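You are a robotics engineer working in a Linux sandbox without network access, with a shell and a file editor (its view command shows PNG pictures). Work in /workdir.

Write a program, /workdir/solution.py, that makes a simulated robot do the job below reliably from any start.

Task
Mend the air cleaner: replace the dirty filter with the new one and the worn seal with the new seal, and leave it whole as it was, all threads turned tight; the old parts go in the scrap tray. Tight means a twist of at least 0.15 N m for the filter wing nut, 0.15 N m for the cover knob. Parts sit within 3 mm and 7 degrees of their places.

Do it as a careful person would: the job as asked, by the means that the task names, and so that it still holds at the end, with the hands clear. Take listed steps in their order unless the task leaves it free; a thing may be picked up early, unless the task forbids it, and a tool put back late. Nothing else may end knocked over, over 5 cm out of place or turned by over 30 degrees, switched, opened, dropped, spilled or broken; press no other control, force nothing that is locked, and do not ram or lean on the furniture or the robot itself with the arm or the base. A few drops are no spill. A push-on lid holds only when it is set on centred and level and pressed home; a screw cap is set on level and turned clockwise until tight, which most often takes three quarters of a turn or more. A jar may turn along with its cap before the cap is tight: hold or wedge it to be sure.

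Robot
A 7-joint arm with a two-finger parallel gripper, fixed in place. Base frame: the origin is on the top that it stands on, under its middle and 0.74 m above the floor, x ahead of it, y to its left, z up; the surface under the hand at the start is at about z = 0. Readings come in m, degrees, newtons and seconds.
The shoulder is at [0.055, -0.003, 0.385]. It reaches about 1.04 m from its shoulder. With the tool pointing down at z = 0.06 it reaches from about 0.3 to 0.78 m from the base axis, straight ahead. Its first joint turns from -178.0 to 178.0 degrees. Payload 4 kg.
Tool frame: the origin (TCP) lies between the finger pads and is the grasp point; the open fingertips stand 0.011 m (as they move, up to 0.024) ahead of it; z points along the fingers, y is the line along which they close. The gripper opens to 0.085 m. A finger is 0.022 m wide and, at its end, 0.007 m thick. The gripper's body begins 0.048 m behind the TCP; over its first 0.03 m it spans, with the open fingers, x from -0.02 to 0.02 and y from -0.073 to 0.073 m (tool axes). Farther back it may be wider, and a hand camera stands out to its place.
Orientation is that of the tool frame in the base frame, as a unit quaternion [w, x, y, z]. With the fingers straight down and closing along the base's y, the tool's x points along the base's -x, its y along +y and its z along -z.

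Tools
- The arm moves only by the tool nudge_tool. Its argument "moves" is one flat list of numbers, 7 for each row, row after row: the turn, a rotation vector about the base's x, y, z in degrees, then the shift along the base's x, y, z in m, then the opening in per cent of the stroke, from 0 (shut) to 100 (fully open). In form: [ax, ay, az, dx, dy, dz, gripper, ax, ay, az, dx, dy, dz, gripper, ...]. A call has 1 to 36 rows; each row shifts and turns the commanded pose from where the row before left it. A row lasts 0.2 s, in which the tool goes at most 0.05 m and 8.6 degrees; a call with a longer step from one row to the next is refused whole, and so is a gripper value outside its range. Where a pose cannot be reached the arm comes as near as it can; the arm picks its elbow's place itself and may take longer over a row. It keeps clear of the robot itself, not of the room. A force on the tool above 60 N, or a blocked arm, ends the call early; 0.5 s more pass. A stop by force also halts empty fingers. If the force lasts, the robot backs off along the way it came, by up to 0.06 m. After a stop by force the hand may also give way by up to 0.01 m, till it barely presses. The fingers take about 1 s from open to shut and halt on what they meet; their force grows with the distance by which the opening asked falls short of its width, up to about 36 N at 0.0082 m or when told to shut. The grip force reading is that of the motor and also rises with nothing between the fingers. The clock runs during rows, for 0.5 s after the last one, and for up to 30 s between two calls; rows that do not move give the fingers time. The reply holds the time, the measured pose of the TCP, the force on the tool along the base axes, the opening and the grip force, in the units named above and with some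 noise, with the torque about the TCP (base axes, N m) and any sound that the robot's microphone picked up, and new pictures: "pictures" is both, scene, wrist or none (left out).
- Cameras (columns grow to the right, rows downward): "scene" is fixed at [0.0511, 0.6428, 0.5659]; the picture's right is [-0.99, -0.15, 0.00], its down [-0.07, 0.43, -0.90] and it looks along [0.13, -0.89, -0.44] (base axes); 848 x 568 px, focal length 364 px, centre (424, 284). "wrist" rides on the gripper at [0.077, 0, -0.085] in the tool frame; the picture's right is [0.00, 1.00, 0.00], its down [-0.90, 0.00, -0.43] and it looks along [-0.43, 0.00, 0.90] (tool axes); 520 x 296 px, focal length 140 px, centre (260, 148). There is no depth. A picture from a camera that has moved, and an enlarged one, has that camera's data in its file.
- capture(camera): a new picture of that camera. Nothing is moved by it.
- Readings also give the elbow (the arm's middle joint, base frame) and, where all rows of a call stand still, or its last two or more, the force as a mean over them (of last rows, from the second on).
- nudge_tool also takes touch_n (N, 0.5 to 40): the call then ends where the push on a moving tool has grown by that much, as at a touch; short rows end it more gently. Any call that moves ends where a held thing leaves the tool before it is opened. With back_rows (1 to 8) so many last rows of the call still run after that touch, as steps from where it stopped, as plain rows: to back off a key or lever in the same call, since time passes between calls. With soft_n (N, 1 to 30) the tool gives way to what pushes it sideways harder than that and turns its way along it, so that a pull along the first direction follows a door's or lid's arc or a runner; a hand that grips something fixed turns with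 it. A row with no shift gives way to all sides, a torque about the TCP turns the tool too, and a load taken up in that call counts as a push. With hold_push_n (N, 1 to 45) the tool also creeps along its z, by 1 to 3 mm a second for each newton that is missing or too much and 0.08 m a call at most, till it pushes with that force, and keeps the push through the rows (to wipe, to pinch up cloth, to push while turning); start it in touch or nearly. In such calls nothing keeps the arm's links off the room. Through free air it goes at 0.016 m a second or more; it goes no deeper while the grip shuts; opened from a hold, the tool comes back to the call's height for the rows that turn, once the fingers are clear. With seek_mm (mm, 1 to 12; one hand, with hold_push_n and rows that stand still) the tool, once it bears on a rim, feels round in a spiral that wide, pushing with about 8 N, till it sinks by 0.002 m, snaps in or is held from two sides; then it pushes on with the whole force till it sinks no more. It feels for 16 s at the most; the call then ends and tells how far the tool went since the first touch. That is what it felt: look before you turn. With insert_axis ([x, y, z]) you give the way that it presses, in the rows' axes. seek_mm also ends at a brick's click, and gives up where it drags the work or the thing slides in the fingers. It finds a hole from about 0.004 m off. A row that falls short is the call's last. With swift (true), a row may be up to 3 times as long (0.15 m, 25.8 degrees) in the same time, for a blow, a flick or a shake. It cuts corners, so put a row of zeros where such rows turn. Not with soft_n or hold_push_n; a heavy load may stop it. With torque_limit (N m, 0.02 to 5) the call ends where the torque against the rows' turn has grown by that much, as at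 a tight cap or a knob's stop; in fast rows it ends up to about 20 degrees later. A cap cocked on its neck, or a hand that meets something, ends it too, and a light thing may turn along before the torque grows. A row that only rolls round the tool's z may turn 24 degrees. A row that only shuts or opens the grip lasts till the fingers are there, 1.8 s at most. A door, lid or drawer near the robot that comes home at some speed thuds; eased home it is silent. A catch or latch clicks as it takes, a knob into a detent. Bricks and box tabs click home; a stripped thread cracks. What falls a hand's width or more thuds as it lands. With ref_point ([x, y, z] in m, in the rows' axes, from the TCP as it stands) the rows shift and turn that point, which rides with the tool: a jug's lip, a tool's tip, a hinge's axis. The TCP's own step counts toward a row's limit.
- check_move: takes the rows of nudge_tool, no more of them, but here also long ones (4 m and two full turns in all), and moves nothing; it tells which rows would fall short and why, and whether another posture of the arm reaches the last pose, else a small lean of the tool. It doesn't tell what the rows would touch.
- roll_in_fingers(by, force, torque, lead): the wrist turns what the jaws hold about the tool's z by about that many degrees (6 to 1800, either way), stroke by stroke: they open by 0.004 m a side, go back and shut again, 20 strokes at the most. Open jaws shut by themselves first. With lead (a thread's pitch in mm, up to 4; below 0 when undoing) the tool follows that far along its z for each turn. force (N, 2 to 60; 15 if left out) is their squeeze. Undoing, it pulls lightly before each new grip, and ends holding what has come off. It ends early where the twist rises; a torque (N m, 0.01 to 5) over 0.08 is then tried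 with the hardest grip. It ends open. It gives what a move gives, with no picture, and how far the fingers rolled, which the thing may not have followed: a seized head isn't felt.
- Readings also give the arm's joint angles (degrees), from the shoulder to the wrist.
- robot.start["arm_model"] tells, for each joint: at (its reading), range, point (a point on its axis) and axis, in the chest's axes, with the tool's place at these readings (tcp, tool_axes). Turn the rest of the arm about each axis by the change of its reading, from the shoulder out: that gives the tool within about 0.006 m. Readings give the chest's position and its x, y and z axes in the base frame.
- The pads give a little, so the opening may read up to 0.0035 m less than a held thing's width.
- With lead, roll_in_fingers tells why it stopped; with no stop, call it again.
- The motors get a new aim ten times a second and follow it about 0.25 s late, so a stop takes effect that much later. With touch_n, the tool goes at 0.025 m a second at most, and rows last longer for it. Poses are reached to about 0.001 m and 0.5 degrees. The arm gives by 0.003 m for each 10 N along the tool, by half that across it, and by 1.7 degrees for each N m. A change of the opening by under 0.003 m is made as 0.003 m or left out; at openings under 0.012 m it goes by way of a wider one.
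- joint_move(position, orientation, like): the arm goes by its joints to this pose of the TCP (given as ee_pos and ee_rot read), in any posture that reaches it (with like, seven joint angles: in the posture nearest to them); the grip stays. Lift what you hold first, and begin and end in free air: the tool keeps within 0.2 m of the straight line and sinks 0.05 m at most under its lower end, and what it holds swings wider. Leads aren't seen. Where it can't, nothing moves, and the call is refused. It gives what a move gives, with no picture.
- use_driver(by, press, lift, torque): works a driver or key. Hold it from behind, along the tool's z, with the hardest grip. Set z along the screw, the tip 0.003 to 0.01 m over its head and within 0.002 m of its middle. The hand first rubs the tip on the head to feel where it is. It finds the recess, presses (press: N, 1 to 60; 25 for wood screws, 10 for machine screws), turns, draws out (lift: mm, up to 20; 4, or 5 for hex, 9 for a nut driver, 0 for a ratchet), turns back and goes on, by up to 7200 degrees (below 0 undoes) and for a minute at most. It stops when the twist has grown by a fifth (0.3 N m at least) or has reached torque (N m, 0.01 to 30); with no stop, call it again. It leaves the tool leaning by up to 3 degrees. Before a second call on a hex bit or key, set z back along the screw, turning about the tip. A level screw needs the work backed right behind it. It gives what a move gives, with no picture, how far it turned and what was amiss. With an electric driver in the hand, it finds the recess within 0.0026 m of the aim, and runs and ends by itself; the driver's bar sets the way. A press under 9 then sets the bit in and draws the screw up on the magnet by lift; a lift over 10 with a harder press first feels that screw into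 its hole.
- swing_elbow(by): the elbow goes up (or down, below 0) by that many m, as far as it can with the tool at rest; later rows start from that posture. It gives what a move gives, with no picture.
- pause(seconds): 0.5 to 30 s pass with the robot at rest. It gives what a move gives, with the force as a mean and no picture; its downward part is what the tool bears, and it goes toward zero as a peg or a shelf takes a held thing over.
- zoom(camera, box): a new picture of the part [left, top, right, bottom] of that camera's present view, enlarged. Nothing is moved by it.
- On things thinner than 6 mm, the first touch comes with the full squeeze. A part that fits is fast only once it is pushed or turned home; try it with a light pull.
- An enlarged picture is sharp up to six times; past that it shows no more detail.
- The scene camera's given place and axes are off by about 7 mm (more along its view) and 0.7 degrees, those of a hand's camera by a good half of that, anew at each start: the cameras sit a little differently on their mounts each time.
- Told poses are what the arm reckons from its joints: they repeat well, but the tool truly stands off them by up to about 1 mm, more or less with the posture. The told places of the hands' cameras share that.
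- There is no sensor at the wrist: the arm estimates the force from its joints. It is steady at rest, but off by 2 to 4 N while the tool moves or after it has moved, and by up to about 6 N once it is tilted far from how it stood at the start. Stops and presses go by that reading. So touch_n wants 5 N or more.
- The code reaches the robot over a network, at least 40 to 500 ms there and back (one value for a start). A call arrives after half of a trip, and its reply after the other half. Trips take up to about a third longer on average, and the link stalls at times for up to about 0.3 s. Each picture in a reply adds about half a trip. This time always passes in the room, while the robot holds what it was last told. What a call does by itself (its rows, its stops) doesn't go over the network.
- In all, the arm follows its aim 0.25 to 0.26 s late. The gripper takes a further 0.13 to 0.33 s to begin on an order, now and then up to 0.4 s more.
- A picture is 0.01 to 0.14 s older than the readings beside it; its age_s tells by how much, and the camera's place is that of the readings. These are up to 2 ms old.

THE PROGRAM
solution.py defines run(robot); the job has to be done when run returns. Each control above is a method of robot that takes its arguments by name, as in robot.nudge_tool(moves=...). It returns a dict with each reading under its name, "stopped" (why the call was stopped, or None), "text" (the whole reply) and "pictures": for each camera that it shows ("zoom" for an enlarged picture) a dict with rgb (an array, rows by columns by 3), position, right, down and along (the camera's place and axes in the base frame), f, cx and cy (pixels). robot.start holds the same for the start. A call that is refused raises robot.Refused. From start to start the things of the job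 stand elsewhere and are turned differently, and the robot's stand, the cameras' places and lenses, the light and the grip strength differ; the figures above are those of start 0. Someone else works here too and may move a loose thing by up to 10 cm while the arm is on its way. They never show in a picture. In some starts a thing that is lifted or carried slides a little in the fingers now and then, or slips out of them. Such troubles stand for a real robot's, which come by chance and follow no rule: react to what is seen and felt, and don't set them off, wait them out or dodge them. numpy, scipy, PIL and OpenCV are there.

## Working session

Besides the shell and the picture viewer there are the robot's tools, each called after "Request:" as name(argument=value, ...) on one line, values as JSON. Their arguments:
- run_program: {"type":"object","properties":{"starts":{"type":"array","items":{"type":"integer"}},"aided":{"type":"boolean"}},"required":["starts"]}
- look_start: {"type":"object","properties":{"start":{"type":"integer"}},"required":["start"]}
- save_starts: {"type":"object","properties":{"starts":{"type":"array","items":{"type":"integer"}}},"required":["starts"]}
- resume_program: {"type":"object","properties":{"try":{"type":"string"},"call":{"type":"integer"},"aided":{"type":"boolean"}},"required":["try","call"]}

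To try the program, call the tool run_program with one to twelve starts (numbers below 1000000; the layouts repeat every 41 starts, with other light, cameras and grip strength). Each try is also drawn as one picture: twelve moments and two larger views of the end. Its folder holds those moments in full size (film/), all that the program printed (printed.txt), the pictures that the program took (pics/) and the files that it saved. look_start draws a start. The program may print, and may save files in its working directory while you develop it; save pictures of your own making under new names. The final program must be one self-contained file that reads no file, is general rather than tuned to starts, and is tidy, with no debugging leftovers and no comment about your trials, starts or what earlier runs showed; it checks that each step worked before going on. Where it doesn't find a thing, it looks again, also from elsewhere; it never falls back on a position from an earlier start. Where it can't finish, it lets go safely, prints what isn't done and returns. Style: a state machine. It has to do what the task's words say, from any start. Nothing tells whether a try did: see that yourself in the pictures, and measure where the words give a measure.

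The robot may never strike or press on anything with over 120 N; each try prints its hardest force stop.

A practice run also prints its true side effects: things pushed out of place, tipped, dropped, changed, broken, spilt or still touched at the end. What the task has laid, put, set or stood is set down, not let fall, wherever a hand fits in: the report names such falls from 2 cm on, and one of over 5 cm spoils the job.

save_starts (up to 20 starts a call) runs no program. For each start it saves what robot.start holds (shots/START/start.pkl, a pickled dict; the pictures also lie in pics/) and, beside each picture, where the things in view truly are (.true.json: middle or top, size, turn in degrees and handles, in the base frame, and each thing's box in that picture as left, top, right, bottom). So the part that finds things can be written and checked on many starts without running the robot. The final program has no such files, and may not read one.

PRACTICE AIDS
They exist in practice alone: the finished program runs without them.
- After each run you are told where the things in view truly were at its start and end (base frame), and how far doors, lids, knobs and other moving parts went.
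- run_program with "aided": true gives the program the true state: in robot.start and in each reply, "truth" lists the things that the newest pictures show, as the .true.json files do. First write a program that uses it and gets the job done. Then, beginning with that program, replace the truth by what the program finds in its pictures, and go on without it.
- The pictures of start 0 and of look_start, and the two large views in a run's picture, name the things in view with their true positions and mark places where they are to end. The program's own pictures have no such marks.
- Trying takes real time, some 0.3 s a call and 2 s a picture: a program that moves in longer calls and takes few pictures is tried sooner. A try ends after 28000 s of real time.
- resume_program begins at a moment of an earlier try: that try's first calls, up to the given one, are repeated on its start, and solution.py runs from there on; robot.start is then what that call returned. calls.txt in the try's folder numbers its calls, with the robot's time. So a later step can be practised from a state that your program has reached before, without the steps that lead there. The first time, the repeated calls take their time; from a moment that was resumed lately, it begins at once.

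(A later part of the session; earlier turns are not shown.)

```bash
cd /workdir; cat src/f_job.py
```

```text
# ---------------------------------------------------------------------------------------------
# The job
# ---------------------------------------------------------------------------------------------

class Goal(Enum):
    ASIDE = "set aside"
    TRAY = "put in the scrap tray"
    STUD = "fitted"


class State(Enum):
    SURVEY = auto()
    CHOOSE = auto()
    UNSCREW = auto()
    LIFT_OFF = auto()
    PICK_UP = auto()
    SET_DOWN = auto()
    FIT = auto()
    PRESS = auto()
    TIGHTEN = auto()
    CHECK = auto()
    RECOVER = auto()
    WITHDRAW = auto()
    DONE = auto()


STEPS = ((KNOB, Goal.ASIDE), (COVER, Goal.ASIDE), (NUT, Goal.ASIDE),
         (DIRTY_FILTER, Goal.TRAY), (WORN_SEAL, Goal.TRAY),
         (NEW_SEAL, Goal.STUD), (NEW_FILTER, Goal.STUD), (NUT, Goal.STUD), (COVER, Goal.STUD), (KNOB, Goal.STUD))

TRIES = 6               # setbacks that one step may have
SURE = 0.45             # share of an outline that a picture has to bear out
PASSING_HEIGHT = 0.165  # nothing of the hand or its load travels lower
SURVEY_HEIGHT = 0.42
TIGHT = 0.27            # N m: the 0.15 asked for, and the error of the reading


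class Job:
    def __init__(self, robot):
        self.arm, self.bench = Arm(robot), Bench()
        self.steps = list(STEPS)
        self.setbacks, self.trouble = 0, None
        self.grip = None    # the tool's pose in the upright frame of the part it holds

    @property
    def part(self):
        return self.steps[0][0]

    @property
    def goal(self):
        return self.steps[0][1]

    def run(self):
        state = State.SURVEY
        while state is not State.DONE:
            try:
                state = getattr(self, state.name.lower())()
            except (Setback, self.arm.robot.Refused) as trouble:
                self.setbacks, self.trouble = self.setbacks + 1, trouble
                state = (State.DONE if state is State.WITHDRAW else
                         State.RECOVER if self.setbacks < TRIES else State.WITHDRAW)
        for part, goal in self.steps:
            print(f"Not done: the {part.name} is not {goal.value}.")
        print(f"Stopped by: {self.trouble}" if self.steps else "The air cleaner is mended.")

    # -- Getting about ------------------------------------------------------------------------

    def bulk(self, opening=None):
        """Points on the hand and on what it holds, in the tool frame."""
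        if self.grip is None:
            return hand_points(opening or self.arm.opening)
        return np.vstack([hand_points(self.part.grip_width + 0.008), self.grip.inverse().apply(envelope(self.part))])

    def lowest(self, hand):
        """How far the hand and its load reach below the TCP."""
        return -(self.bulk() @ hand.R[2]).min()

    def route(self, target):
        """Ways up, across and down to a tool pose, at the least height that leaves ample room."""
        start, points, solids = self.arm.aim, self.bulk(), self.bench.solids()
        floor = PASSING_HEIGHT + max(self.lowest(start), self.lowest(target))
        routes = []
        for height in floor + np.arange(0, 0.25, 0.04):
            first, last = (Pose(at_height(pose.p, max(pose.p[2], height)), pose.R) for pose in (start, target))
            across = swing(first, last, self.arm.roll)
            cost = max(self.bench.awkwardness(across(s), points, solids) for s in np.linspace(0, 1, 12))
            routes.append((cost + 4 * height, [straight(start, first), across, straight(last, target)]))
            if cost < 0.1:
                break
        return min(routes, key=lambda route: route[0])[1]

    def travel(self, target):
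        arm = self.arm
        pace = FAST if self.grip is None else CARRY
        if apart(arm.aim.p, target.p) > 0.02 or np.linalg.norm(turn_between(arm.aim, target)) > 10:
            for way in self.route(target):
                arm.glide(way, pace)
            arm.raise_elbow()
        arm.settle(target, pace)

    def easiest(self, options):
        """Of (cost, tool pose) options the cheapest that the arm can get to."""
        ranked = sorted(options, key=lambda option: option[0])
        for _, hand in ranked[:24:2]:
            if self.arm.can_follow([way(s) for way in self.route(hand) for s in np.linspace(0.125, 1, 8)]):
                return hand
        raise Setback("no pose of the hand reaches the place")

    def grasps(self, part, grip, places, without, yaw=None):
        """(cost, tool pose) for each way of holding an upright part at one of these places."""
        points, solids = self.bulk(part.grip_width + 0.02), self.bench.solids(without)
        options = []
        for place in places:
            heading = bearing(place)
            turns = np.arange(-150, 151, 15) if yaw is None else \
                wrap(yaw - heading + np.arange(0, 360, part.period))
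            for turn in turns:
                hand = Pose(place, rot_z(heading + turn)) @ grip
                cost = max(self.bench.awkwardness(hand.moved(UP * lift), points, solids) for lift in (0, 0.12))
                options.append((cost + (turn / 150) ** 2 + 0.1 * abs(wrap(hand.yaw - self.arm.aim.yaw)) / 180, hand))
        return options

    def best_grip(self, source, without, targets, target_without):
        """The grip that suits both taking the part from one place and leaving it at one of the others."""
        best = None
        for rank, lean in enumerate(self.part.leans):
            grip = grip_on(self.part, lean)
            cost = 0.15 * rank + sum(
                min(cost for cost, _ in self.grasps(self.part, grip, places, left_out))
                for places, left_out in (([source], without), (targets, target_without)))
            if best is None or cost < best[0]:
                best = cost, grip
            if cost < 0.15 * (rank + 1):
                break
        return best[1]

    def peek(self, point, distance=0.0):
        """Bring the camera over a point, clear of what the hand holds."""
        points, solids, options = self.bulk(), self.bench.solids(), []
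        for lean, turn in itertools.product((0, 15, 30, 45), range(-150, 151, 30)):
            axes = tool_axes(bearing(point) + turn, lean)
            height = max(PASSING_HEIGHT + self.lowest(Pose(point, axes)), distance)
            eye = axes @ (CAMERA_IN_TOOL.p + (0.012 if self.grip and self.part is COVER else -0.01, 0, 0))
            sight = tool_axes(bearing(point) + turn, 0.6 * lean)[:, 2]
            hand = Pose(point + sight * (height + eye[2] - point[2]) / sight[2] - eye, axes)
            options.append((self.bench.awkwardness(hand, points, solids) + lean / 30 + (turn / 150) ** 2, hand))
        self.travel(self.easiest(options))

    # -- Finding things -----------------------------------------------------------------------

    def overview(self, angle, radius, lean):
        angle = np.clip(angle, -92, 92)
        self.travel(Pose(polar(angle, radius, SURVEY_HEIGHT), tool_axes(angle, lean)))
        return self.arm.look()

    def look_round(self, point):
        """Views of a point's wider surroundings from four sides, and from the scene camera."""
        angle, far = bearing(point), np.clip(apart(point, SHOULDER) + 0.05, 0.52, 0.62)
        return [self.overview(*where) for where in ((angle, 0.36, 10), (angle - 30, 0.42, 15),
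                                                    (angle, far, 28), (angle + 30, 0.42, 15))]

    def sweep(self):
        """Views of the whole bench."""
        side = 1 if bearing(self.arm.pose.p) > 0 else -1
        return [self.overview(side * angle, 0.45, 18) for angle in range(90, -91, -30)]

    def calibrate(self, spot):
        """Look at the cover from four sides to learn how the wrist camera sits."""
        views, heading = [], bearing(spot)
        for turn, back, height in ((0, 0, 0.30), (0, 0.11, 0.22), (-90, 0, 0.20), (90, 0, 0.20)):
            axes = tool_axes(heading + turn)
            self.travel(Pose(at_height(spot, height) - back * axes[:, 0], axes))
            views.append(self.arm.close_up(at_height(spot, 0.09), 0.075))
        mount, place, sure = calibrate_mount(views, spot)
        if sure < SURE:
            raise Setback("the cover does not look as it should")
        self.arm.mount, self.bench.stud = mount, at_height(place, 0)

    def chart(self, views, scene):
        """Find the new parts and the tray in these views and map the rest.  True if all were found."""
        bench = self.bench
        bench.loose, bench.tray = {}, None
        for view in views:
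            view.remount(self.arm.mount)
        bench.chart_bare(views)
        scores = []
        for part in (NEW_SEAL, NEW_FILTER):
            place, score = bench.spot(part, views + [scene])
            bench.loose[part] = Pose(place)
            scores.append(score)
        bench.tray, score = tray_match([bench.mask(view) for view in views], Grid((0.25, 0), (0.9, 1.05), 0.008))
        for view in views:
            view.remount(self.arm.mount)
        bench.chart_room(views)
        return min(scores) > 0.4 and score > 0.55

    def search(self, part, near):
        """Yield ever less likely places of a part that is not where it was, looking further afield."""
        rejected = []
        for around, look in ((near, lambda: [self.overview(bearing(near), 0.45, 15)]),
                             (None, lambda: self.look_round(near)), (None, self.sweep)):
            views = look() + [self.arm.look_from_scene()]
            for _ in range(2):
                place, score = self.bench.spot(part, views, around, rejected)
                if score > 0.3:
                    yield place
                    rejected.append(place)

    def measure_stud(self):
        """Measure where the cleaner stands, from where the hand is.  Returns the view, or None."""
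        bench = self.bench
        for within in (0.02, 0.004):
            view = self.hide_load(self.arm.close_up(at_height(bench.stud, 0.06), 0.07))
            if COVER in bench.stack:
                pose, sure = measure_standing(view, COVER, at_height(bench.stud, COVER.seat), within)
            else:
                pose, sure = measure_standing(view, PAN, bench.stud, within)
            if sure < SURE:
                return None
            shift, bench.stud = apart(pose.p, bench.stud), at_height(pose.p, 0)
            if shift < 0.008:
                return view
            self.peek(bench.stud)
        return None

    def sight_stud(self):
        """Go and see exactly where the cleaner stands, following it if it was moved."""
        shown = COVER if COVER in self.bench.stack else PAN
        last = self.bench.stud
        for place in itertools.chain([last], self.search(shown, last)):
            self.bench.stud = at_height(place, 0)
            self.peek(self.bench.stud)
            view = self.measure_stud()
            if view:
                return view
        self.bench.stud = last
        raise Setback("the air cleaner is not to be found")

    def sight_fitted(self, part):
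        """The pose of the topmost part on the stud."""
        view = self.sight_stud()
        for level in (part.seat, part.seat + part.free_run):
            pose, sure = measure_standing(view, part, at_height(self.bench.stud, level), 0.002)
            if sure > SURE:
                return pose
        raise Setback(f"the {part.name} is not to be seen on the cleaner")

    def sight_tray(self):
        bench = self.bench
        self.peek(bench.tray.p, 0.25)
        for attempt in range(3):
            views = [self.arm.look()] if attempt == 0 else self.look_round(bench.tray.p)
            for view in views:
                self.hide_load(bench.mask(view, (Goal.TRAY, DIRTY_FILTER, WORN_SEAL)))
            pose, score = tray_match(views, Grid(bench.tray.p, 0.3, 0.004))
            if score > 0.55:
                bench.tray = pose
                return
        raise Setback("the scrap tray is not to be found")

    def hide_load(self, view):
        if self.grip is not None:
            view.hide((view.hand @ self.grip.inverse()).apply(envelope(self.part) * 1.1))
        return view

    def check_hold(self):
        """Make sure that the part is in the fingers, and note how it sits there."""
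        part, expected = self.part, self.grip.inverse()
        view = self.arm.close_up(self.arm.pose.apply(expected.apply(UP * part.height * 0.7)), part.radius + 0.015)
        held, sure = measure_held(view, part, expected)
        if abs(self.arm.width - part.grip_width) > 0.009:
            raise Setback(f"the {part.name} is not in the fingers")
        if sure > SURE:
            axes = tool_axes(0, math.degrees(math.atan2(held.R[0, 2], -held.R[2, 2])))
            self.grip = Pose(-axes @ held.p, axes)

    # -- Handling -----------------------------------------------------------------------------

    def held_at(self, place, yaw=None):
        """The tool pose that holds the part upright with its underside at this place."""
        return Pose(place, rot_z(self.arm.aim.yaw if yaw is None else yaw)) @ self.grip

    def underside(self):
        return (self.arm.pose @ self.grip.inverse()).p

    def reach_down(self, hand, clear):
        """Lower the open hand round a part, feeling its way from `clear` above the pose on."""
        self.arm.settle(hand.moved(UP * clear), CARRY)
        if self.arm.feel(hand, 0.005) and self.arm.pose.p[2] > hand.p[2] + 0.003:
            raise Setback(f"the fingers are stopped on their way round the {self.part.name}")

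    def close_on(self, grip):
        self.arm.grip(self.part.squeeze)
        if abs(self.arm.width - self.part.grip_width) > 0.007:
            raise Setback(f"the fingers missed the {self.part.name}")
        self.grip = grip

    def open_hand(self, spare=0.02):
        self.arm.grip(max(self.part.grip_width, 2 * self.part.radius * (self.part is NUT) - 0.011) + spare)
        self.grip = None

    def rise(self, height=PASSING_HEIGHT):
        lift = height + self.lowest(self.arm.aim) - self.arm.aim.p[2]
        if lift > 0:
            self.arm.go(self.arm.aim.moved(UP * lift), CARRY if self.grip is None else GENTLE)

    def stroke_middle(self):
        """The heading about which the hand has most room for half turns on the stud."""
        part, stud = self.part, self.bench.stud
        points, solids = hand_points(0.05), self.bench.solids((PAN,))

        def cost(turn):
            hands = [Pose(at_height(stud, part.seat), rot_z(bearing(stud) + turn + swing)) @ grip_on(part, 0)
                     for swing in range(-90, 91, 30)]
            return max(self.bench.awkwardness(hand, points, solids) for hand in hands) + (turn / 100) ** 2

        return bearing(stud) + min(range(-60, 61, 15), key=cost)

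    def take_thread(self, middle, level):
        """Grip the nut or the knob on the stud, at a heading within the strokes' range."""
        part, grip = self.part, grip_on(self.part, 0)
        self.open_hand()
        pose = self.sight_fitted(part)
        yaw = middle + (wrap(pose.yaw - middle, 180) if part is NUT else 90 if self.goal is Goal.STUD else -90)
        hand = Pose(at_height(self.bench.stud, level), rot_z(yaw)) @ grip
        self.travel(Pose(at_height(hand.p, PASSING_HEIGHT + 0.025), hand.R))
        self.reach_down(hand, 0.025)
        self.close_on(grip)

    def wind(self, angle, start, end, pace=15, pull=0.0, **guard):
        """Roll the hand about the stud while the part's underside goes from one height to another.

        A gripped part draws the hand towards the stud's true axis, which the next stroke then uses.
        """
        arm, bench, grip = self.arm, self.bench, self.grip or grip_on(self.part, 0)
        poses = [Pose(at_height(bench.stud, start + share * (end - start)), rot_z(arm.aim.yaw + share * angle)) @ grip
                 for share in np.linspace(0, 1, math.ceil(abs(angle) / pace) + 1)]
        if pull:
            poses += [poses[-1].moved(UP * pull * share) for share in (0.4, 0.8, 1)]
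        stopped = arm.follow(poses, **guard)
        if self.grip and not stopped:
            bench.stud = bench.stud + 0.4 * at_height(arm.pose.p - arm.aim.p, 0)
        return stopped

    def destinations(self):
        """Where the part may go next, and what need not be avoided there."""
        if self.goal is Goal.STUD:
            return [at_height(self.bench.stud, self.part.seat)], (self.part, PAN)
        if self.goal is Goal.TRAY:
            return self.bench.tray_places(self.part), (self.part,)
        return self.bench.parking(self.part), (self.part,)

    # -- The states ---------------------------------------------------------------------------

    def survey(self):
        arm, bench = self.arm, self.bench
        arm.grip(STROKE)
        arm.go(Pose(at_height(arm.aim.p, SURVEY_HEIGHT), arm.aim.R), FAST)
        views = self.sweep() if self.setbacks else [self.overview(bearing(arm.aim.p), 0.4, 12)]
        scene = arm.look_from_scene()
        views += self.look_round(bench.spot(COVER, views + [scene])[0])
        spot, score = bench.spot(COVER, views)
        if score < 0.5:
            raise Setback("the air cleaner is not to be found")
        bench.stud = at_height(spot, 0)
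        self.calibrate(spot)
        if not self.chart(views, scene) and not self.chart(views + self.sweep(), arm.look_from_scene()):
            raise Setback("the new parts and the tray are not all to be found")
        return State.CHOOSE

    def choose(self):
        if not self.steps:
            return State.WITHDRAW
        if self.part not in self.bench.stack:
            return State.PICK_UP
        if self.goal is Goal.STUD:
            return State.TIGHTEN if self.part.lead else State.PRESS if self.part.free_run else State.CHECK
        return State.UNSCREW if self.part.lead else State.LIFT_OFF

    def unscrew(self):
        arm, part, middle = self.arm, self.part, self.stroke_middle()
        self.take_thread(middle, part.seat)
        level, stroke = part.seat, 90 - wrap(arm.aim.yaw - middle)
        for _ in range(22):
            before, rise = arm.pose.p[2], part.lead * stroke / 360
            self.wind(stroke, level, level + rise, pull=0.003)
            if arm.pose.p[2] > before + rise + 0.0018:
                return State.LIFT_OFF
            self.open_hand()
            level, stroke = level + rise, 180
            self.wind(-stroke, level, level)
            self.close_on(grip_on(part, 0))
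        raise Setback(f"the {part.name} does not come off")

    def lift_off(self):
        arm, part, bench = self.arm, self.part, self.bench
        if self.grip is None:
            self.open_hand()
            self.sight_fitted(part)
            seat = at_height(bench.stud, part.seat)
            grip = self.best_grip(seat, (PAN,), *self.destinations())
            hand = self.easiest(self.grasps(part, grip, [seat], (PAN,)))
            self.travel(Pose(at_height(hand.p, PASSING_HEIGHT + self.lowest(hand)), hand.R))
            self.reach_down(hand, part.height - part.grip_level + 0.008)
            self.close_on(grip)
        if arm.feel(self.held_at(at_height(bench.stud, self.underside()[2] + 0.012)), 0.002, 40 if part is WORN_SEAL else 8):
            raise Setback(f"the {part.name} is stuck")
        if arm.feel(self.held_at(at_height(bench.stud, PASSING_HEIGHT)), 0.005, 10):
            raise Setback(f"the {part.name} catches on the stud")
        self.check_hold()
        bench.stack.remove(part)
        return State.SET_DOWN

    def pick_up(self):
        arm, part, bench = self.arm, self.part, self.bench
        self.open_hand(0.025)
        last = bench.loose[part]
        for place in itertools.chain([last.p], self.search(part, last.p)):
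            bench.loose[part] = Pose(place, last.R)
            for _ in range(3):
                pose = bench.loose[part]
                grip = self.best_grip(pose.p, (part,), *self.destinations())
                hand = self.easiest(self.grasps(part, grip, [pose.p], (part,), pose.yaw if part is NUT else None))
                self.travel(hand.moved(UP * (part.height - part.grip_level + 0.05)))
                found, sure = measure_standing(arm.close_up(pose.p + UP * part.height / 2, part.radius + 0.03),
                                               part, pose.p, 0.025)
                if sure < SURE:
                    break
                bench.loose[part] = found
                turn = wrap(found.yaw - hand.yaw, 180) if part is NUT else 0
                if apart(found.p, pose.p) < 0.015 and abs(turn) < 25:
                    self.reach_down(Pose(found.p, rot_z(hand.yaw + turn)) @ grip,
                                    part.height - part.grip_level + 0.008)
                    self.close_on(grip)
                    arm.go(arm.aim.moved(UP * 0.02), GENTLE)
                    self.check_hold()
                    del bench.loose[part]
                    return State.FIT if self.goal is Goal.STUD else State.SET_DOWN
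        bench.loose[part] = last
        raise Setback(f"the {part.name} is not to be found")

    def free_place(self):
        """The tool pose that sets the part down on a place which has just been seen to be free."""
        bench, part, rejected = self.bench, self.part, []
        if self.goal is Goal.TRAY:
            self.sight_tray()
            return self.easiest(self.grasps(part, self.grip, *self.destinations()))
        for _ in range(5):
            place = bench.parking(part, rejected)[0]
            self.peek(place)
            view = self.hide_load(bench.mask(self.arm.look()))
            patch = Grid(place, part.radius + 0.03, 0.004)
            pixels, inside = view.project(patch.points()), patch.distance(place) < part.radius + 0.03
            if sample(view.bench_top(), pixels)[inside].sum() > 0.9 * sample(view.clear, pixels)[inside].sum():
                return self.easiest(self.grasps(part, self.grip, [place], (part,)))
            rejected.append(place)
        raise Setback(f"there is no room for the {part.name}")

    def set_down(self):
        arm, part = self.arm, self.part
        hand = self.free_place()
        place = (hand @ self.grip.inverse()).p
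        self.travel(hand.moved(UP * 0.04))
        self.check_hold()
        arm.settle(self.held_at(place + UP * 0.03))
        if not arm.feel(self.held_at(place + UP * 0.004), 0.004):
            arm.go(self.held_at(place - UP * 0.0015), CREEP, touch_n=5)
        if self.underside()[2] > place[2] + 0.005:
            raise Setback(f"something is in the way of the {part.name}")
        self.bench.loose[part] = Pose(place, rot_z(arm.aim.yaw))
        self.open_hand(0.014)
        arm.go(arm.aim.moved(UP * (part.height - part.grip_level + 0.05)), CARRY)
        return State.CHECK

    def fit(self):
        arm, part, bench = self.arm, self.part, self.bench
        self.sight_stud()
        seat = at_height(bench.stud, part.seat)
        yaw = self.stroke_middle() + 90 if part.lead else \
            self.easiest(self.grasps(part, self.grip, [seat], (PAN,))).yaw
        self.travel(self.held_at(at_height(seat, PASSING_HEIGHT), yaw))
        self.check_hold()
        arm.settle(self.held_at(at_height(seat, STUD_TIP + 0.004)))
        rest = seat + UP * part.free_run
        if not arm.feel(self.held_at(rest + UP * 0.002), SLOW):
            arm.go(self.held_at(rest - UP * 0.002), CREEP, touch_n=5)
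        if self.underside()[2] > rest[2] + 0.003 and self.setbacks:
            arm.seek()
            arm.feel(self.held_at(at_height(self.underside(), rest[2] - 0.002)), 0.002)
        if self.underside()[2] > rest[2] + 0.003:
            raise Setback(f"the {part.name} does not go on")
        bench.stack.append(part)
        if part.lead:
            return State.TIGHTEN
        if part.free_run:
            arm.go(self.held_at(seat), CREEP, touch_n=12)
        self.open_hand(0.014)
        return State.PRESS if part.free_run else State.CHECK

    def press(self):
        arm, part = self.arm, self.part
        lean = lean_of(arm.aim)
        tips = Pose(at_height(self.bench.stud, part.seat + part.height), rot_z(arm.aim.yaw)) @ Pose(
            np.zeros(3), tool_axes(0, lean)) @ Pose(np.array([math.copysign(PAD_HALF_WIDTH, lean), 0, -fingertip(0.031)]))
        arm.go(arm.aim.moved(UP * 0.025), GENTLE)
        arm.settle(tips.moved(UP * 0.018))
        arm.grip(0.031)
        for force in (25, 40):
            arm.go(tips.moved(-UP * 0.016), CREEP, touch_n=force)
            arm.settle(tips.moved(UP * 0.014))
            arm.go(tips.moved(-UP * 0.004), CREEP, touch_n=5)
            if arm.pose.p[2] < tips.p[2] + 0.0015:
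                return State.CHECK
        raise Setback(f"the {part.name} does not go home")

    def tighten(self):
        arm, part, middle = self.arm, self.part, self.stroke_middle()
        if self.grip is None:
            self.take_thread(middle, part.seat + part.free_run / 2)
        level, turned, pace = self.underside()[2] - 0.001, 0.0, 7.5
        for _ in range(40):
            before = wrap(arm.aim.yaw - middle)
            end = max(part.seat, level - part.lead * (before + 90) / 360)
            stopped = self.wind(-before - 90, level, end, pace, torque_limit=0.3)
            after, loaded = wrap(arm.aim.yaw - middle), arm.twist
            level, turned = max(part.seat, level - part.lead * (before - after) / 360), turned + before - after
            self.open_hand()
            if abs(loaded - arm.twist) > TIGHT:
                return State.CHECK
            self.wind(180 if after < -75 else 0, level, level)
            self.close_on(grip_on(part, 0))
            pace = 15 if turned < 360 * (part.free_run / part.lead - 1) and not stopped else 7.5
        raise Setback(f"the {part.name} does not get tight")

    def check(self):
        arm, part, bench = self.arm, self.part, self.bench
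        if self.goal is Goal.STUD:
            self.rise()
            self.sight_fitted(part)
        else:
            place = bench.loose[part].p
            pose, sure = measure_standing(arm.close_up(place + UP * part.height / 2, part.radius + 0.02),
                                          part, place, 0.01)
            if sure < SURE * 0.6 or (self.goal is Goal.TRAY and not bench.in_tray(pose.p)):
                raise Setback(f"the {part.name} is not where it was set down")
            bench.loose[part] = pose
        self.steps.pop(0)
        self.setbacks = 0
        return State.CHOOSE

    def recover(self):
        arm, part, bench = self.arm, self.part, self.bench
        if bench.tray is None:
            return State.SURVEY
        carried = self.grip is not None
        holding = carried and abs(arm.width - part.grip_width) < 0.009 and arm.reading["finger_force"] > 3
        if holding and part not in bench.stack:
            bench.loose.pop(part, None)
            self.rise()
            return State.FIT if self.goal is Goal.STUD else State.SET_DOWN
        self.open_hand()
        self.rise()
        if carried and not holding:
            below = at_height(arm.pose.p, 0)
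            if part in bench.stack:
                bench.stack.remove(part)
            bench.loose[part] = Pose(below)
            if apart(below, bench.stud) < 0.03:
                view = self.sight_stud()
                for level in (part.seat, part.seat + part.free_run):
                    if measure_standing(view, part, at_height(bench.stud, level), 0.002)[1] > SURE:
                        bench.stack.append(bench.loose.pop(part) and part)
                        break
        return State.CHOOSE

    def withdraw(self):
        self.grip = None
        if self.steps:
            self.arm.grip(STROKE)
        self.rise(0.3)
        return State.DONE


def run(robot):
    Job(robot).run()
```

```bash
cd /workdir; cat dev/wrap.py; cat lg.sh build.sh; ls runs/025_start2
```

```text
# ============================ development wrapper (not in the final program) ============================
import os, time, pickle, traceback
np.set_printoptions(precision=4, suppress=True, linewidth=220)
_LOG = open("log.txt", "w"); _S = dict(t=0, n=0, k=0, job=None, truth={})
def _log(*a):
    print("%6.1f #%d" % (_S["t"], _S["n"]), *a, file=_LOG, flush=True)
_NAMES = {"knob": "cover knob", "cover": "air cleaner cover", "wing nut": "filter wing nut", "dirty filter": "dirty filter", "worn seal": "worn seal", "new seal": "new seal", "new filter": "new filter", "base": "air cleaner base"}
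def _mm(p): return "[" + " ".join("%.1f" % (v * 1e3) for v in p) + "]"
class _Spy:
    def __init__(s, r): s.r = r; s.start = r.start; s.Refused = r.Refused; _S["t"] = r.start.get("time", 0)
    def __getattr__(s, name):
        def call(**k):
            _S["n"] += 1
            try: rep = getattr(s.r, name)(**k)
            except s.r.Refused as e:
                _S["n"] -= 0; _log("  REFUSED", name, e); raise
            _S["t"] = rep.get("time", _S["t"])
            for t in rep.get("truth", []): _S["truth"][t["name"]] = t
            if "ee_pos" in rep and name != "check_move" and name != "capture":
                w, *xyz = rep["ee_rot"]; P = Pose(np.array(rep["ee_pos"]), Rotation.from_quat([*xyz, w]).as_matrix())
                opts = {a: b for a, b in k.items() if a != "moves"}
                extra = [a[:30] for a in rep if "reach" in a]
                _log("  .", name[:5], len(k.get("moves", [])) // 7, opts or "", _mm(P.p), "yaw %.1f lean %.1f" % (P.yaw, lean_of(P)),
                     "F", [round(f, 1) for f in rep["force"]], "T", rep["torque"][2], "w %.1f ff %.0f" % (rep["width"] * 1e3, rep["finger_force"]), "j3,7", int(rep["joint angles"][2]), int(rep["joint angles"][6]),
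                     (rep["stopped"] or "")[:110], *extra, rep.get("sound", ""), *[a + ":" + str(b)[:80] for a, b in rep.items() if "sound" in a or "heard" in a])
                if "seek_mm" in k or "left the tool" in (rep["stopped"] or ""): _log("   text", rep["text"][:900].replace("\n", " | "))
            elif name == "check_move" and "would fall short" in rep: _log("  . check", str(rep["would fall short"])[:160])
            return rep
        return call
def _shot(view, part, pose, text):
    im = view.rgb[..., ::-1].clip(0, 255).astype(np.uint8).copy()
    m = view.clear < .5; im[m] = im[m] // 2 + np.uint8([50, 0, 0])
    for u in view.project(pose.apply(outline(view, part, pose)[0])):
        cv2.circle(im, tuple(int(x) for x in np.clip((u - .5) * 16, -1e6, 1e6)), 12, (0, 255, 0), -1, cv2.LINE_AA, 4)
    cv2.putText(im, text, (3, 14), 0, .45, (0, 255, 255), 1, cv2.LINE_AA)
    cv2.imwrite("m%04d_%d.jpg" % (_S["n"], _S["k"] % 10), im); _S["k"] += 1
_ms, _mh, _tm = measure_standing, measure_held, tray_match
def measure_standing(view, part, near, within):
    pose, sure = _ms(view, part, near, within)
    txt = "%s %s d%s yaw %.0f sure %.2f" % (part.name, _mm(pose.p), _mm((pose.p - near)[:2]), pose.yaw, sure)
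    t = _S["truth"].get(_NAMES[part.name])
    if t and "centre" in t: txt += " TRUE %s tilt %s" % (_mm(np.array(t["centre"]) - pose.p - UP * (part.height if part is not PAN else .137) / 2), t.get("tilt"))
    _log(" M", txt); _shot(view, part, pose, "#%d " % _S["n"] + txt); return pose, sure
def measure_held(view, part, expected):
    pose, sure = _mh(view, part, expected)
    txt = "held %s d%s pitch %.1f sure %.2f" % (part.name, _mm(pose.p - expected.p), np.degrees(np.cross(expected.R[:, 2], pose.R[:, 2])[1]), sure)
    t = _S["truth"].get(_NAMES[part.name])
    if t and "centre" in t: txt += " TRUE %s tilt %s" % (_mm(view.hand.inverse().apply(np.array(t["centre"])) - expected.apply(UP * part.height / 2)), t.get("tilt"))
    _log(" M", txt); _shot(view, part, view.hand @ pose, "#%d " % _S["n"] + txt); return pose, sure
def tray_match(views, grid):
    pose, sc = _tm(views, grid); _log(" M tray", _mm(pose.p), "yaw %.0f score %.2f" % (pose.yaw, sc)); return pose, sc
def _hook(cls, name, after):
    f = getattr(cls, name)
    def g(self, *a, **k):
        r = f(self, *a, **k); after(self, r, *a, **k); return r
    setattr(cls, name, g)
_hook(Bench, "spot", lambda s, r, part, *a, **k: _log(" M spot", part.name, _mm(r[0]), "%.2f" % r[1]))
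_hook(Job, "calibrate", lambda s, r, *a: _log(" M mount", s.arm.mount, _mm(s.bench.stud)))
_hook(Job, "easiest", lambda s, r, o: _log(" P", _mm(r.p), "rel %.0f lean %.0f cost %.2f" % (wrap(r.yaw - bearing(r.p)), lean_of(r), min(c for c, h in o if h is r))))
def _state(name):
    f = getattr(Job, name)
    def g(self):
        _log("STATE", name, self.part.name if self.steps else ""); t0 = time.process_time()
        if name == "choose" and os.environ.get("X") is None:
            pickle.dump(dict(bench={k: v for k, v in vars(self.bench).items() if k in ("stud",)}, tray=(self.bench.tray.p, self.bench.tray.R), loose={p.name: (q.p, q.R) for p, q in self.bench.loose.items()},
                 stack=[p.name for p in self.bench.stack], mount=self.arm.mount, steps=len(self.steps), n=_S["n"], opening=self.arm.opening), open("state%02d.pkl" % (10 - len(self.steps)), "wb"))
            if len(self.steps) == 10: np.savez_compressed("maps.npz", bare=self.bench.bare, room=self.bench.room.astype(np.float16))
        try: return f(self)
        except Exception as e:
            _log("SETBACK", name, type(e).__name__, str(e)[:200])
            if name != "recover": print("SETBACK t%.0f #%d" % (_S["t"], _S["n"]), name, str(e)[:110])
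            if not isinstance(e, Setback): _log(traceback.format_exc())
            raise
    setattr(Job, name, g)
for _s in State:
    if _s is not State.DONE: _state(_s.name.lower())
def run(robot):
    job = Job(_Spy(robot))
    if RESUME:
        d = pickle.load(open(RESUME, "rb")); m = np.load(os.path.dirname(RESUME) + "/maps.npz"); P = {p.name: p for p, _ in STEPS}
        b = job.bench; b.stud = d["bench"]["stud"]; b.tray = Pose(*d["tray"]); b.loose = {P[n]: Pose(*v) for n, v in d["loose"].items()}
        b.stack = [P[n] for n in d["stack"]]; b.bare = m["bare"]; b.room = m["room"].astype(float); job.arm.mount = d["mount"]; job.steps = job.steps[10 - d["steps"]:]
        job.arm.opening = d["opening"]; _S["n"] = d["n"]; Job.survey = lambda s: State.CHOOSE
    import io, contextlib
    buf = io.StringIO()
    with contextlib.redirect_stdout(buf): job.run()
    lines = buf.getvalue().splitlines(); sb = [l for l in lines if l.startswith("SETBACK")]
    print("\n".join(sb[:3] + ([] if len(sb) <= 3 else ["... %d setbacks" % len(sb)]) + [l for l in lines if l.startswith("Not done")][:1] + lines[-1:]))
#!/bin/bash
# lg.sh run from to
awk -v a=$2 -v b=$3 '{n=substr($2,2)+0; if(n>=a && n<=b) print}' /workdir/runs/$1/log.txt | sed -e 's/stopped in row/row/; s/the force on the tool changed by as much as was asked.*/TOUCH/; s/out of reach, approached as fa/oor/; s/  */ /g; s/touch_n/tn/' | cut -c1-190
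#!/bin/bash
# build.sh final | build.sh dev [resume-pickle]
cd /workdir
cat src/a_base.py src/b_parts.py src/c_vision.py src/d_bench.py src/e_arm.py src/f_job.py > solution.py
if [ "$1" != final ]; then cat dev/wrap.py >> solution.py; echo "RESUME = '$2'" >> solution.py; fi
python -m pyflakes solution.py 2>/dev/null | head; python -c "import ast;ast.parse(open('solution.py').read())"; wc -l solution.py
calls.txt
film
film.png
log.txt
m0029_0.jpg
m0029_1.jpg
m0089_2.jpg
m0098_3.jpg
m0105_4.jpg
m0111_5.jpg
m0111_6.jpg
m0120_7.jpg
m0128_8.jpg
m0134_9.jpg
m0141_0.jpg
m0141_1.jpg
m0197_2.jpg
m0204_3.jpg
m0210_4.jpg
m0215_5.jpg
m0215_6.jpg
m0225_7.jpg
m0232_8.jpg
m0238_9.jpg
m0244_0.jpg
m0244_1.jpg
m0261_2.jpg
m0261_3.jpg
m0261_4.jpg
m0268_5.jpg
m0289_6.jpg
m0316_7.jpg
maps.npz
pics
printed.txt
solution.py
state00.pkl
state01.pkl
state02.pkl
state03.pkl
state04.pkl
```

```bash
cd /workdir; ./lg.sh 025_start2 236 270
```

```text
 469.1 #236 . nudge 1 [394.7 -81.9 58.0] yaw -14.1 lean -0.0 F [-0.3, 0.0, 4.3] T -0.2 w 71.6 ff 0 j3,7 -1 -4 
 470.9 #237 . nudge 6 [394.7 -81.8 123.0] yaw -14.1 lean -0.0 F [-0.4, 0.0, 2.6] T -0.21 w 71.6 ff 0 j3,7 -2 -3 
 470.9 #237 STATE check dirty filter
 470.9 #238 M dirty filter [394.6 -82.3 4.0] d[0.8 -0.4] yaw 5 sure 0.96 TRUE [-0.6 1.3 -0.0] tilt 0
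 470.9 #238 STATE choose worn seal
 470.9 #238 STATE lift_off worn seal
 472.2 #239 . nudge 1 [394.6 -81.8 122.7] yaw -14.1 lean -0.0 F [-0.5, -0.1, 2.6] T -0.21 w 65.5 ff 0 j3,7 -2 -3 
 472.2 #240 P [442.4 -196.0 182.5] rel 0 lean 0 cost 0.00
 473.7 #241 . nudge 4 [394.2 -81.9 182.9] yaw -14.1 lean 0.1 F [0.3, -1.3, 2.5] T -0.23 w 65.5 ff 0 j3,7 -3 -2 
 475.5 #242 . nudge 6 [442.2 -196.7 182.4] yaw -26.9 lean 0.0 F [0.5, 1.4, 3.5] T -0.3 w 65.5 ff 0 j3,7 0 0 
 476.6 #243 . nudge 3 [442.2 -195.3 182.3] yaw -26.9 lean 0.1 F [0.5, 0.8, 3.6] T -0.28 w 65.5 ff 0 j3,7 0 0 
 476.6 #244 M base [501.9 -226.5 0.0] d[-0.1 0.0] yaw 0 sure 0.96 TRUE [0.1 0.5 0.5] tilt 0
 476.6 #244 M worn seal [502.1 -226.5 30.0] d[0.1 0.0] yaw 22 sure 0.93 TRUE [-0.1 0.5 0.0] tilt 0
 476.6 #245 P [497.9 -224.4 56.4] rel 0 lean 30 cost 0.00
 479.6 #246 . nudge 3 [442.3 -195.7 186.0] yaw -26.9 lean 0.1 F [1.1, 1.5, 0.8] T -0.21 w 65.5 ff 0 j3,7 0 0 
 481.5 #247 . nudge 6 [498.2 -224.7 185.9] yaw -27.0 lean 30.1 F [0.0, -0.1, 2.4] T -0.01 w 65.5 ff 0 j3,7 0 0 
 483.7 #248 . nudge 8 [497.9 -224.1 71.7] yaw -27.0 lean 30.0 F [-1.2, 0.9, 1.5] T 0.07 w 65.5 ff 0 j3,7 0 0 
 484.9 #249 . nudge 3 [498.1 -224.3 72.5] yaw -27.0 lean 30.1 F [-1.1, 0.8, 1.6] T 0.08 w 65.5 ff 0 j3,7 0 0 
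 486.6 #250 . nudge 6 {'tn': 6} [497.8 -224.1 56.8] yaw -27.0 lean 30.0 F [-0.9, -0.8, 2.8] T 0.09 w 65.5 ff 0 j3,7 0 0 
 488.0 #251 . nudge 1 [498.1 -223.6 57.0] yaw -27.5 lean 30.0 F [0.1, 0.4, 2.4] T -0.01 w 45.4 ff 10 j3,7 0 0 
 490.4 #252 . nudge 9 {'tn': 40} [497.6 -224.4 69.6] yaw -27.5 lean 30.0 F [-1.2, 0.8, -5.7] T -0.24 w 45.4 ff 10 j3,7 0 0 
 492.6 #253 . nudge 27 {'tn': 10} [497.2 -224.1 104.6] yaw -27.5 lean 30.1 F [-0.7, 0.5, 1.2] T -0.04 w 41.0 ff 0 j3,7 0 0 row 9: the held thing left the tool; the commanded pose is now the 
 492.6 #253 text time: 492.6 | ee_pos: [0.4972, -0.2241, 0.1046] | ee_rot: [0.063, 0.938, -0.229, 0.252] | force: [-0.7, 0.5, 1.2] | torque: [-0.22, 0.08, -0.04] | width: 0.041 | finger_forc
 492.6 #253 SETBACK lift_off Setback row 9: the held thing left the tool; the commanded pose is now the measured one
 492.6 #253 STATE recover worn seal
 493.8 #254 . nudge 1 [497.3 -224.2 104.6] yaw -27.5 lean 30.1 F [-0.1, 0.8, 1.4] T -0.07 w 65.9 ff 0 j3,7 0 0 
 495.7 #255 . nudge 7 [497.8 -223.9 186.0] yaw -27.5 lean 30.2 F [-0.1, 0.2, 0.7] T -0.15 w 65.9 ff 0 j3,7 0 0 
 495.7 #256 P [442.3 -196.0 182.5] rel 0 lean 0 cost 0.00
 497.9 #257 . nudge 7 [442.9 -195.9 185.8] yaw -27.0 lean 0.2 F [-0.1, 0.3, 2.4] T -0.23 w 65.9 ff 0 j3,7 0 0 
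 499.0 #258 . nudge 3 [442.7 -195.3 182.2] yaw -27.0 lean 0.2 F [-0.2, 1.6, 3.4] T -0.16 w 65.9 ff 0 j3,7 0 0 
 500.2 #259 . nudge 3 [442.8 -195.3 182.4] yaw -27.0 lean 0.2 F [-0.3, 1.6, 3.4] T -0.15 w 65.9 ff 0 j3,7 0 0 
 501.4 #260 . nudge 3 [442.7 -195.4 182.2] yaw -27.3 lean -0.2 F [-1.5, -0.6, 1.9] T -0.13 w 65.9 ff 0 j3,7 0 0 
 501.4 #261 M base [501.4 -226.9 0.0] d[-0.5 -0.4] yaw 0 sure 0.96 TRUE [-0.4 0.9 0.5] tilt 0
 501.4 #261 M worn seal [503.3 -227.1 30.0] d[1.9 -0.3] yaw -1 sure 0.37 TRUE [-1.3 1.1 9.0] tilt 2
 501.4 #261 M worn seal [502.4 -227.1 42.0] d[1.0 -0.2] yaw 9 sure 0.31 TRUE [-0.4 1.1 -3.0] tilt 2
 501.4 #261 STATE choose worn seal
 501.4 #261 STATE pick_up worn seal
 502.6 #262 . nudge 1 [442.7 -195.7 182.5] yaw -27.3 lean -0.1 F [-0.1, -0.6, 2.7] T -0.11 w 71.3 ff 0 j3,7 0 0 
 502.6 #263 P [494.4 -220.8 26.4] rel -15 lean 30 cost 19.04
 505.4 #264 . nudge 3 [442.7 -195.9 184.4] yaw -27.3 lean -0.1 F [0.5, 0.3, 0.9] T -0.13 w 71.3 ff 0 j3,7 0 0 
 507.4 #265 . nudge 7 [494.4 -221.4 184.7] yaw -42.0 lean 30.0 F [-0.9, 1.5, 2.8] T 0.03 w 71.3 ff 0 j3,7 19 -18 
 509.0 #266 . nudge 5 [493.9 -221.3 83.6] yaw -42.1 lean 29.9 F [-0.2, 0.4, 3.0] T 0.04 w 71.3 ff 0 j3,7 13 -20 
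 510.1 #267 . nudge 3 [494.5 -221.0 84.4] yaw -42.0 lean 30.1 F [0.3, 1.0, 1.6] T -0.01 w 71.3 ff 0 j3,7 14 -20 
 510.1 #268 M worn seal [506.3 -219.5 0.0] d[8.5 4.4] yaw 1 sure 0.15 TRUE [-4.3 -6.5 39.0] tilt 2
 511.9 #269 . nudge 5 [494.3 -220.5 185.0] yaw -42.0 lean 30.1 F [-0.4, -1.1, 3.1] T -0.05 w 71.3 ff 0 j3,7 20 -17 
 514.4 #270 . nudge 9 [460.5 -204.7 421.0] yaw -26.9 lean 15.1 F [-0.7, 1.9, 3.3] T -0.12 w 71.3 ff 0 j3,7 14 3 
```

```bash
cd /workdir; ./lg.sh 025_start5 240 276; echo; ./lg.sh 025_start7 225 252
```

```text
 532.2 #240 . nudge 1 [392.0 -150.2 58.7] yaw -9.2 lean 0.1 F [0.1, -1.5, -0.5] T 0.06 w 71.8 ff 0 j3,7 -4 0 
 534.2 #241 . nudge 6 [392.2 -150.4 122.7] yaw -9.2 lean 0.1 F [0.2, -2.2, -1.0] T 0.12 w 71.8 ff 0 j3,7 -8 2 
 534.2 #241 STATE check dirty filter
 534.2 #242 M dirty filter [392.4 -150.1 4.0] d[-1.4 -0.3] yaw -2 sure 0.96 TRUE [-0.4 -0.9 0.0] tilt 0
 534.2 #242 STATE choose worn seal
 534.2 #242 STATE lift_off worn seal
 536.0 #243 . nudge 1 [392.5 -150.3 122.6] yaw -9.2 lean 0.1 F [0.0, -2.1, -1.1] T 0.12 w 66.1 ff 0 j3,7 -8 1 
 536.0 #244 P [486.6 -254.5 182.5] rel 0 lean 0 cost 0.00
 538.0 #245 . nudge 4 [391.4 -149.8 182.3] yaw -9.2 lean 0.1 F [-0.9, -0.8, -1.4] T 0.05 w 66.1 ff 0 j3,7 -12 4 
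 540.1 #246 . nudge 6 [486.8 -254.4 182.3] yaw -30.7 lean 0.4 F [-0.5, -1.4, -0.7] T 0.09 w 66.1 ff 0 j3,7 -5 -4 
 540.1 #247 M base [544.5 -288.5 0.0] d[0.3 0.3] yaw -0 sure 0.95 TRUE [-0.5 -1.5 0.5] tilt 0
 540.1 #247 M worn seal [544.5 -288.5 30.0] d[0.0 -0.0] yaw 8 sure 0.83 TRUE [-0.5 -1.5 0.0] tilt 0
 540.1 #248 P [540.5 -286.2 56.4] rel 0 lean 30 cost 0.00
 544.0 #249 . nudge 3 [486.5 -254.3 186.0] yaw -30.6 lean 0.4 F [-0.3, -1.7, -0.6] T -0.03 w 66.1 ff 0 j3,7 -5 -3 
 546.2 #250 . nudge 7 [540.4 -286.1 186.3] yaw -30.6 lean 30.3 F [-2.2, -0.9, -3.2] T 0.33 w 66.1 ff 0 j3,7 0 -7 
 548.6 #251 . nudge 8 [540.3 -285.7 72.1] yaw -30.5 lean 30.2 F [-1.7, -0.9, -1.9] T 0.44 w 66.1 ff 0 j3,7 2 -7 
 550.7 #252 . nudge 6 {'tn': 6} [540.6 -285.7 56.4] yaw -30.7 lean 30.2 F [-2.1, -0.5, -2.4] T 0.33 w 66.1 ff 0 j3,7 2 -7 
 552.9 #253 . nudge 1 [540.3 -285.9 56.5] yaw -30.7 lean 30.2 F [-2.3, -0.5, -2.2] T 0.36 w 45.6 ff 20 j3,7 3 -7 
 555.5 #254 . nudge 9 {'tn': 40} [540.8 -285.8 68.8] yaw -30.7 lean 30.1 F [-2.6, -0.4, -8.2] T 0.23 w 45.6 ff 20 j3,7 2 -7 
 561.7 #255 . nudge 27 {'tn': 10} [540.7 -286.4 191.2] yaw -30.7 lean 30.2 F [-1.5, -1.1, -3.0] T 0.16 w 45.6 ff 20 j3,7 0 -6 
 561.7 #256 M held worn seal d[0.8 -0.4 0.0] pitch 0.0 sure 0.85 TRUE [1.1 1.0 -0.7] tilt 0
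 561.7 #256 STATE set_down worn seal
 561.7 #257 P [299.6 -93.6 250.0] rel 0 lean 0 cost 0.00
 563.9 #258 . nudge 3 [540.7 -286.1 201.4] yaw -30.7 lean 30.2 F [-0.8, -1.3, -3.1] T 0.13 w 45.6 ff 20 j3,7 0 -6 
 568.3 #259 . nudge 18 [299.3 -93.1 250.3] yaw -21.6 lean 0.5 F [0.2, -2.1, -0.3] T 0.09 w 45.6 ff 19 j3,7 -9 -2 
 568.3 #260 M tray [362.0 -118.0 0.0] yaw 135 score 0.98
 568.3 #261 P [329.8 -85.5 30.0] rel 150 lean 30 cost 2.09
 576.4 #262 . nudge 29 [329.9 -84.7 201.2] yaw 132.7 lean 30.3 F [1.0, -1.2, 0.9] T -0.01 w 45.6 ff 20 j3,7 -54 129 
 579.0 #263 . nudge 9 [329.6 -84.8 69.6] yaw 132.7 lean 30.3 F [1.7, -1.1, 1.0] T 0.18 w 45.2 ff 20 j3,7 -43 126 
 581.6 #264 . swing 0 {'by': 0.3} [329.5 -84.8 70.0] yaw 132.7 lean 30.1 F [1.5, -1.0, 0.5] T 0.08 w 45.2 ff 20 j3,7 -4 167 oor 
 583.0 #265 . nudge 3 [330.3 -86.0 69.6] yaw 132.7 lean 30.3 F [1.4, -0.9, 1.1] T 0.01 w 45.2 ff 20 j3,7 -8 164 
 583.0 #266 M held worn seal d[-1.6 -0.0 1.8] pitch 3.2 sure 0.75 TRUE [-1.6 0.5 -0.9] tilt 0
 585.1 #267 . nudge 4 [328.3 -84.3 62.2] yaw 133.1 lean 26.8 F [1.0, -0.6, 2.1] T 0.13 w 45.2 ff 20 j3,7 -14 156 
 587.7 #268 . nudge 9 {'tn': 6} [328.4 -84.0 36.3] yaw 133.1 lean 26.8 F [2.1, -1.5, 2.2] T 0.1 w 45.2 ff 20 j3,7 -13 156 
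 590.1 #269 . nudge 8 {'tn': 5} [328.6 -84.2 31.5] yaw 133.2 lean 26.9 F [2.0, -1.9, 3.7] T 0.05 w 45.2 ff 19 j3,7 -13 156 
 591.5 #270 . nudge 1 [328.6 -84.2 31.4] yaw 133.2 lean 26.9 F [2.1, -1.5, 1.8] T 0.05 w 60.4 ff 0 j3,7 -13 156 
 593.3 #271 . nudge 5 [328.4 -84.6 89.4] yaw 133.1 lean 26.8 F [0.9, -1.2, 1.3] T -0.14 w 60.4 ff 0 j3,7 -15 155 
 593.3 #271 STATE check worn seal
 593.3 #272 M worn seal [325.3 -82.0 4.0] d[-0.7 -0.1] yaw -4 sure 0.26 TRUE [0.7 0.0 -0.0] tilt 0
 593.3 #272 SETBACK check Setback the worn seal is not where it was set down
 593.3 #272 STATE recover worn seal
 595.0 #273 . nudge 1 [328.2 -84.4 88.9] yaw 133.2 lean 26.9 F [0.9, -1.2, 1.1] T -0.13 w 66.5 ff 0 j3,7 -15 155 
 597.2 #274 . nudge 7 [328.6 -84.5 186.1] yaw 133.1 lean 26.8 F [1.6, -2.2, 1.6] T -0.11 w 66.5 ff 0 j3,7 -18 155 
 597.2 #274 STATE choose worn seal
 597.2 #274 STATE pick_up worn seal
 598.4 #275 . nudge 1 [328.5 -84.4 185.7] yaw 133.2 lean 26.9 F [1.5, -2.2, 1.6] T -0.11 w 71.4 ff 0 j3,7 -18 155 
 598.4 #276 P [329.1 -85.3 30.4] rel -30 lean -30 cost 2.46

 463.1 #225 . nudge 11 [334.1 -277.5 179.7] yaw -45.3 lean 0.3 F [2.4, 1.4, -0.6] T 0.03 w 78.9 ff 0 j3,7 0 0 
 464.3 #226 . nudge 3 [334.0 -277.6 179.2] yaw -45.2 lean 0.1 F [1.8, 1.5, -0.9] T 0.04 w 78.9 ff 0 j3,7 0 0 
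 464.3 #227 M base [381.5 -324.9 0.0] d[0.4 0.6] yaw -1 sure 0.92 TRUE [0.5 -1.1 0.5] tilt 0
 464.3 #227 M dirty filter [381.2 -324.8 40.0] d[-0.2 0.1] yaw -16 sure 0.94 TRUE [0.8 -1.2 0.0] tilt 0
 464.3 #228 P [381.5 -324.9 93.5] rel 0 lean 0 cost 0.00
 466.4 #229 . nudge 4 [382.1 -324.5 178.6] yaw -45.2 lean 0.0 F [1.1, 1.5, 2.6] T 0.11 w 78.9 ff 0 j3,7 0 0 
 467.6 #230 . nudge 3 [381.0 -325.0 178.7] yaw -45.2 lean 0.1 F [1.0, 2.2, 2.4] T 0.02 w 78.9 ff 0 j3,7 0 0 
 469.4 #231 . nudge 6 [381.1 -324.9 114.9] yaw -45.2 lean 0.1 F [2.7, 1.4, 1.1] T 0.19 w 78.9 ff 0 j3,7 0 0 
 471.4 #232 . nudge 7 {'tn': 6} [381.1 -324.9 93.5] yaw -45.2 lean 0.1 F [0.2, 1.3, 0.5] T 0.23 w 78.9 ff 0 j3,7 0 1 
 473.3 #233 . nudge 1 [381.3 -324.7 93.6] yaw -45.2 lean 0.1 F [-0.2, 0.2, -0.9] T 0.09 w 56.1 ff 25 j3,7 0 0 
 475.7 #234 . nudge 9 {'tn': 8} [381.5 -324.5 105.3] yaw -45.2 lean 0.1 F [-0.9, 0.6, -0.4] T -0.09 w 56.1 ff 23 j3,7 0 0 
 481.4 #235 . nudge 25 {'tn': 10} [380.9 -324.6 218.6] yaw -45.2 lean 0.1 F [-0.9, 0.1, -0.5] T -0.05 w 56.1 ff 24 j3,7 1 0 
 481.4 #236 M held dirty filter d[1.1 -0.0 0.0] pitch -0.0 sure 0.92 TRUE [1.7 0.1 -0.4] tilt 0
 481.4 #236 STATE set_down dirty filter
 481.4 #237 P [332.9 -66.2 250.0] rel 0 lean 0 cost 0.00
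 486.1 #238 . nudge 18 [332.1 -66.4 250.0] yaw -13.9 lean -0.1 F [2.4, 1.9, 0.6] T 0.07 w 56.1 ff 24 j3,7 -10 -3 
 487.4 #239 . nudge 3 [333.1 -66.1 249.8] yaw -13.9 lean -0.1 F [1.8, 2.4, 0.2] T 0.08 w 56.1 ff 24 j3,7 -10 -3 
 487.4 #240 M tray [578.0 110.0 0.0] yaw 51 score 0.97
 487.4 #241 P [605.2 144.7 57.5] rel 0 lean 0 cost 8.95
 490.8 #242 . nudge 9 [332.6 -66.2 378.8] yaw -13.9 lean -0.1 F [1.7, 0.9, 0.4] T -0.01 w 56.1 ff 24 j3,7 -9 0 
 495.9 #243 . nudge 22 [605.6 145.2 378.7] yaw 14.8 lean 0.5 F [-0.1, 2.2, -0.7] T 0.05 w 56.1 ff 24 j3,7 -20 -8 
 500.7 #244 . nudge 17 [606.3 144.8 98.1] yaw 15.1 lean 0.3 F [2.4, 1.1, 0.4] T 0.09 w 55.8 ff 24 j3,7 -16 -13 
 501.9 #245 . nudge 3 [606.1 144.8 97.9] yaw 15.1 lean 0.2 F [2.6, 1.1, 0.5] T 0.09 w 55.8 ff 24 j3,7 -16 -13 
 501.9 #246 M held dirty filter d[-0.7 -0.1 0.0] pitch 0.0 sure 0.00 TRUE [8.3 -0.1 -21.2] tilt 58
 503.3 #247 . nudge 3 [605.1 144.3 87.2] yaw 14.5 lean -0.4 F [3.7, 0.9, 0.5] T 0.15 w 55.8 ff 24 j3,7 -15 -13 
 504.6 #248 . nudge 9 {'tn': 6} [605.0 144.5 86.1] yaw 14.7 lean 0.1 F [2.5, 1.8, -0.3] T 0.15 w 55.8 ff 24 j3,7 -15 -13 row 4: TOUCH
 506.0 #249 . nudge 15 {'tn': 6} [605.1 144.3 86.1] yaw 14.6 lean 0.1 F [2.9, 0.6, -1.1] T 0.15 w 55.8 ff 24 j3,7 -15 -13 row 4: TOUCH
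 506.0 #249 SETBACK set_down Setback something is in the way of the dirty filter
 506.0 #249 STATE recover dirty filter
 509.8 #250 . nudge 16 [605.2 144.4 218.6] yaw 14.6 lean 0.1 F [-0.9, 1.9, 0.3] T -0.03 w 55.8 ff 24 j3,7 -18 -10 
 509.8 #250 STATE set_down dirty filter
 509.8 #251 P [490.0 207.8 250.0] rel -74 lean 30 cost 1.75
 513.6 #252 . nudge 11 [605.3 144.9 384.3] yaw 14.6 lean -0.0 F [0.3, 0.5, -0.8] T -0.07 w 55.8 ff 24 j3,7 -18 -7 
```

```bash
cd /workdir; grep -n "M tray" runs/025_start7/log.txt; ls runs/025_start7/pics | head -50; cat runs/025_start7/printed.txt | tail -40
```

```text
27:  44.6 #30  M tray [398.0 -82.0 0.0] yaw 135 score 0.95
255: 487.4 #240  M tray [578.0 110.0 0.0] yaw 51 score 0.97
274: 521.4 #256  M tray [394.0 -90.0 0.0] yaw 135 score 0.80
000_scene.json
000_scene.png
000_wrist.json
000_wrist.png
005_wrist.json
005_wrist.png
006_scene.json
006_scene.png
009_wrist.json
009_wrist.png
013_wrist.json
013_wrist.png
018_wrist.json
018_wrist.png
020_wrist.json
020_wrist.png
024_zoom.json
024_zoom.png
027_zoom.json
027_zoom.png
031_zoom.json
031_zoom.png
036_zoom.json
036_zoom.png
043_zoom.json
043_zoom.png
120_zoom.json
120_zoom.png
124_wrist.json
124_wrist.png
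130_zoom.json
130_zoom.png
138_zoom.json
138_zoom.png
146_zoom.json
146_zoom.png
157_zoom.json
157_zoom.png
160_wrist.json
160_wrist.png
164_zoom.json
164_zoom.png
172_zoom.json
172_zoom.png
178_zoom.json
178_zoom.png
247_zoom.json
247_zoom.png
251_wrist.json
251_wrist.png
SETBACK t506 #249 set_down something is in the way of the dirty filter
SETBACK t544 #267 check the dirty filter is not where it was set down
SETBACK t590 #315 pick_up no pose of the hand reaches the place
... 6 setbacks
Not done: the dirty filter is not put in the scrap tray.
Stopped by: no pose of the hand reaches the place
```

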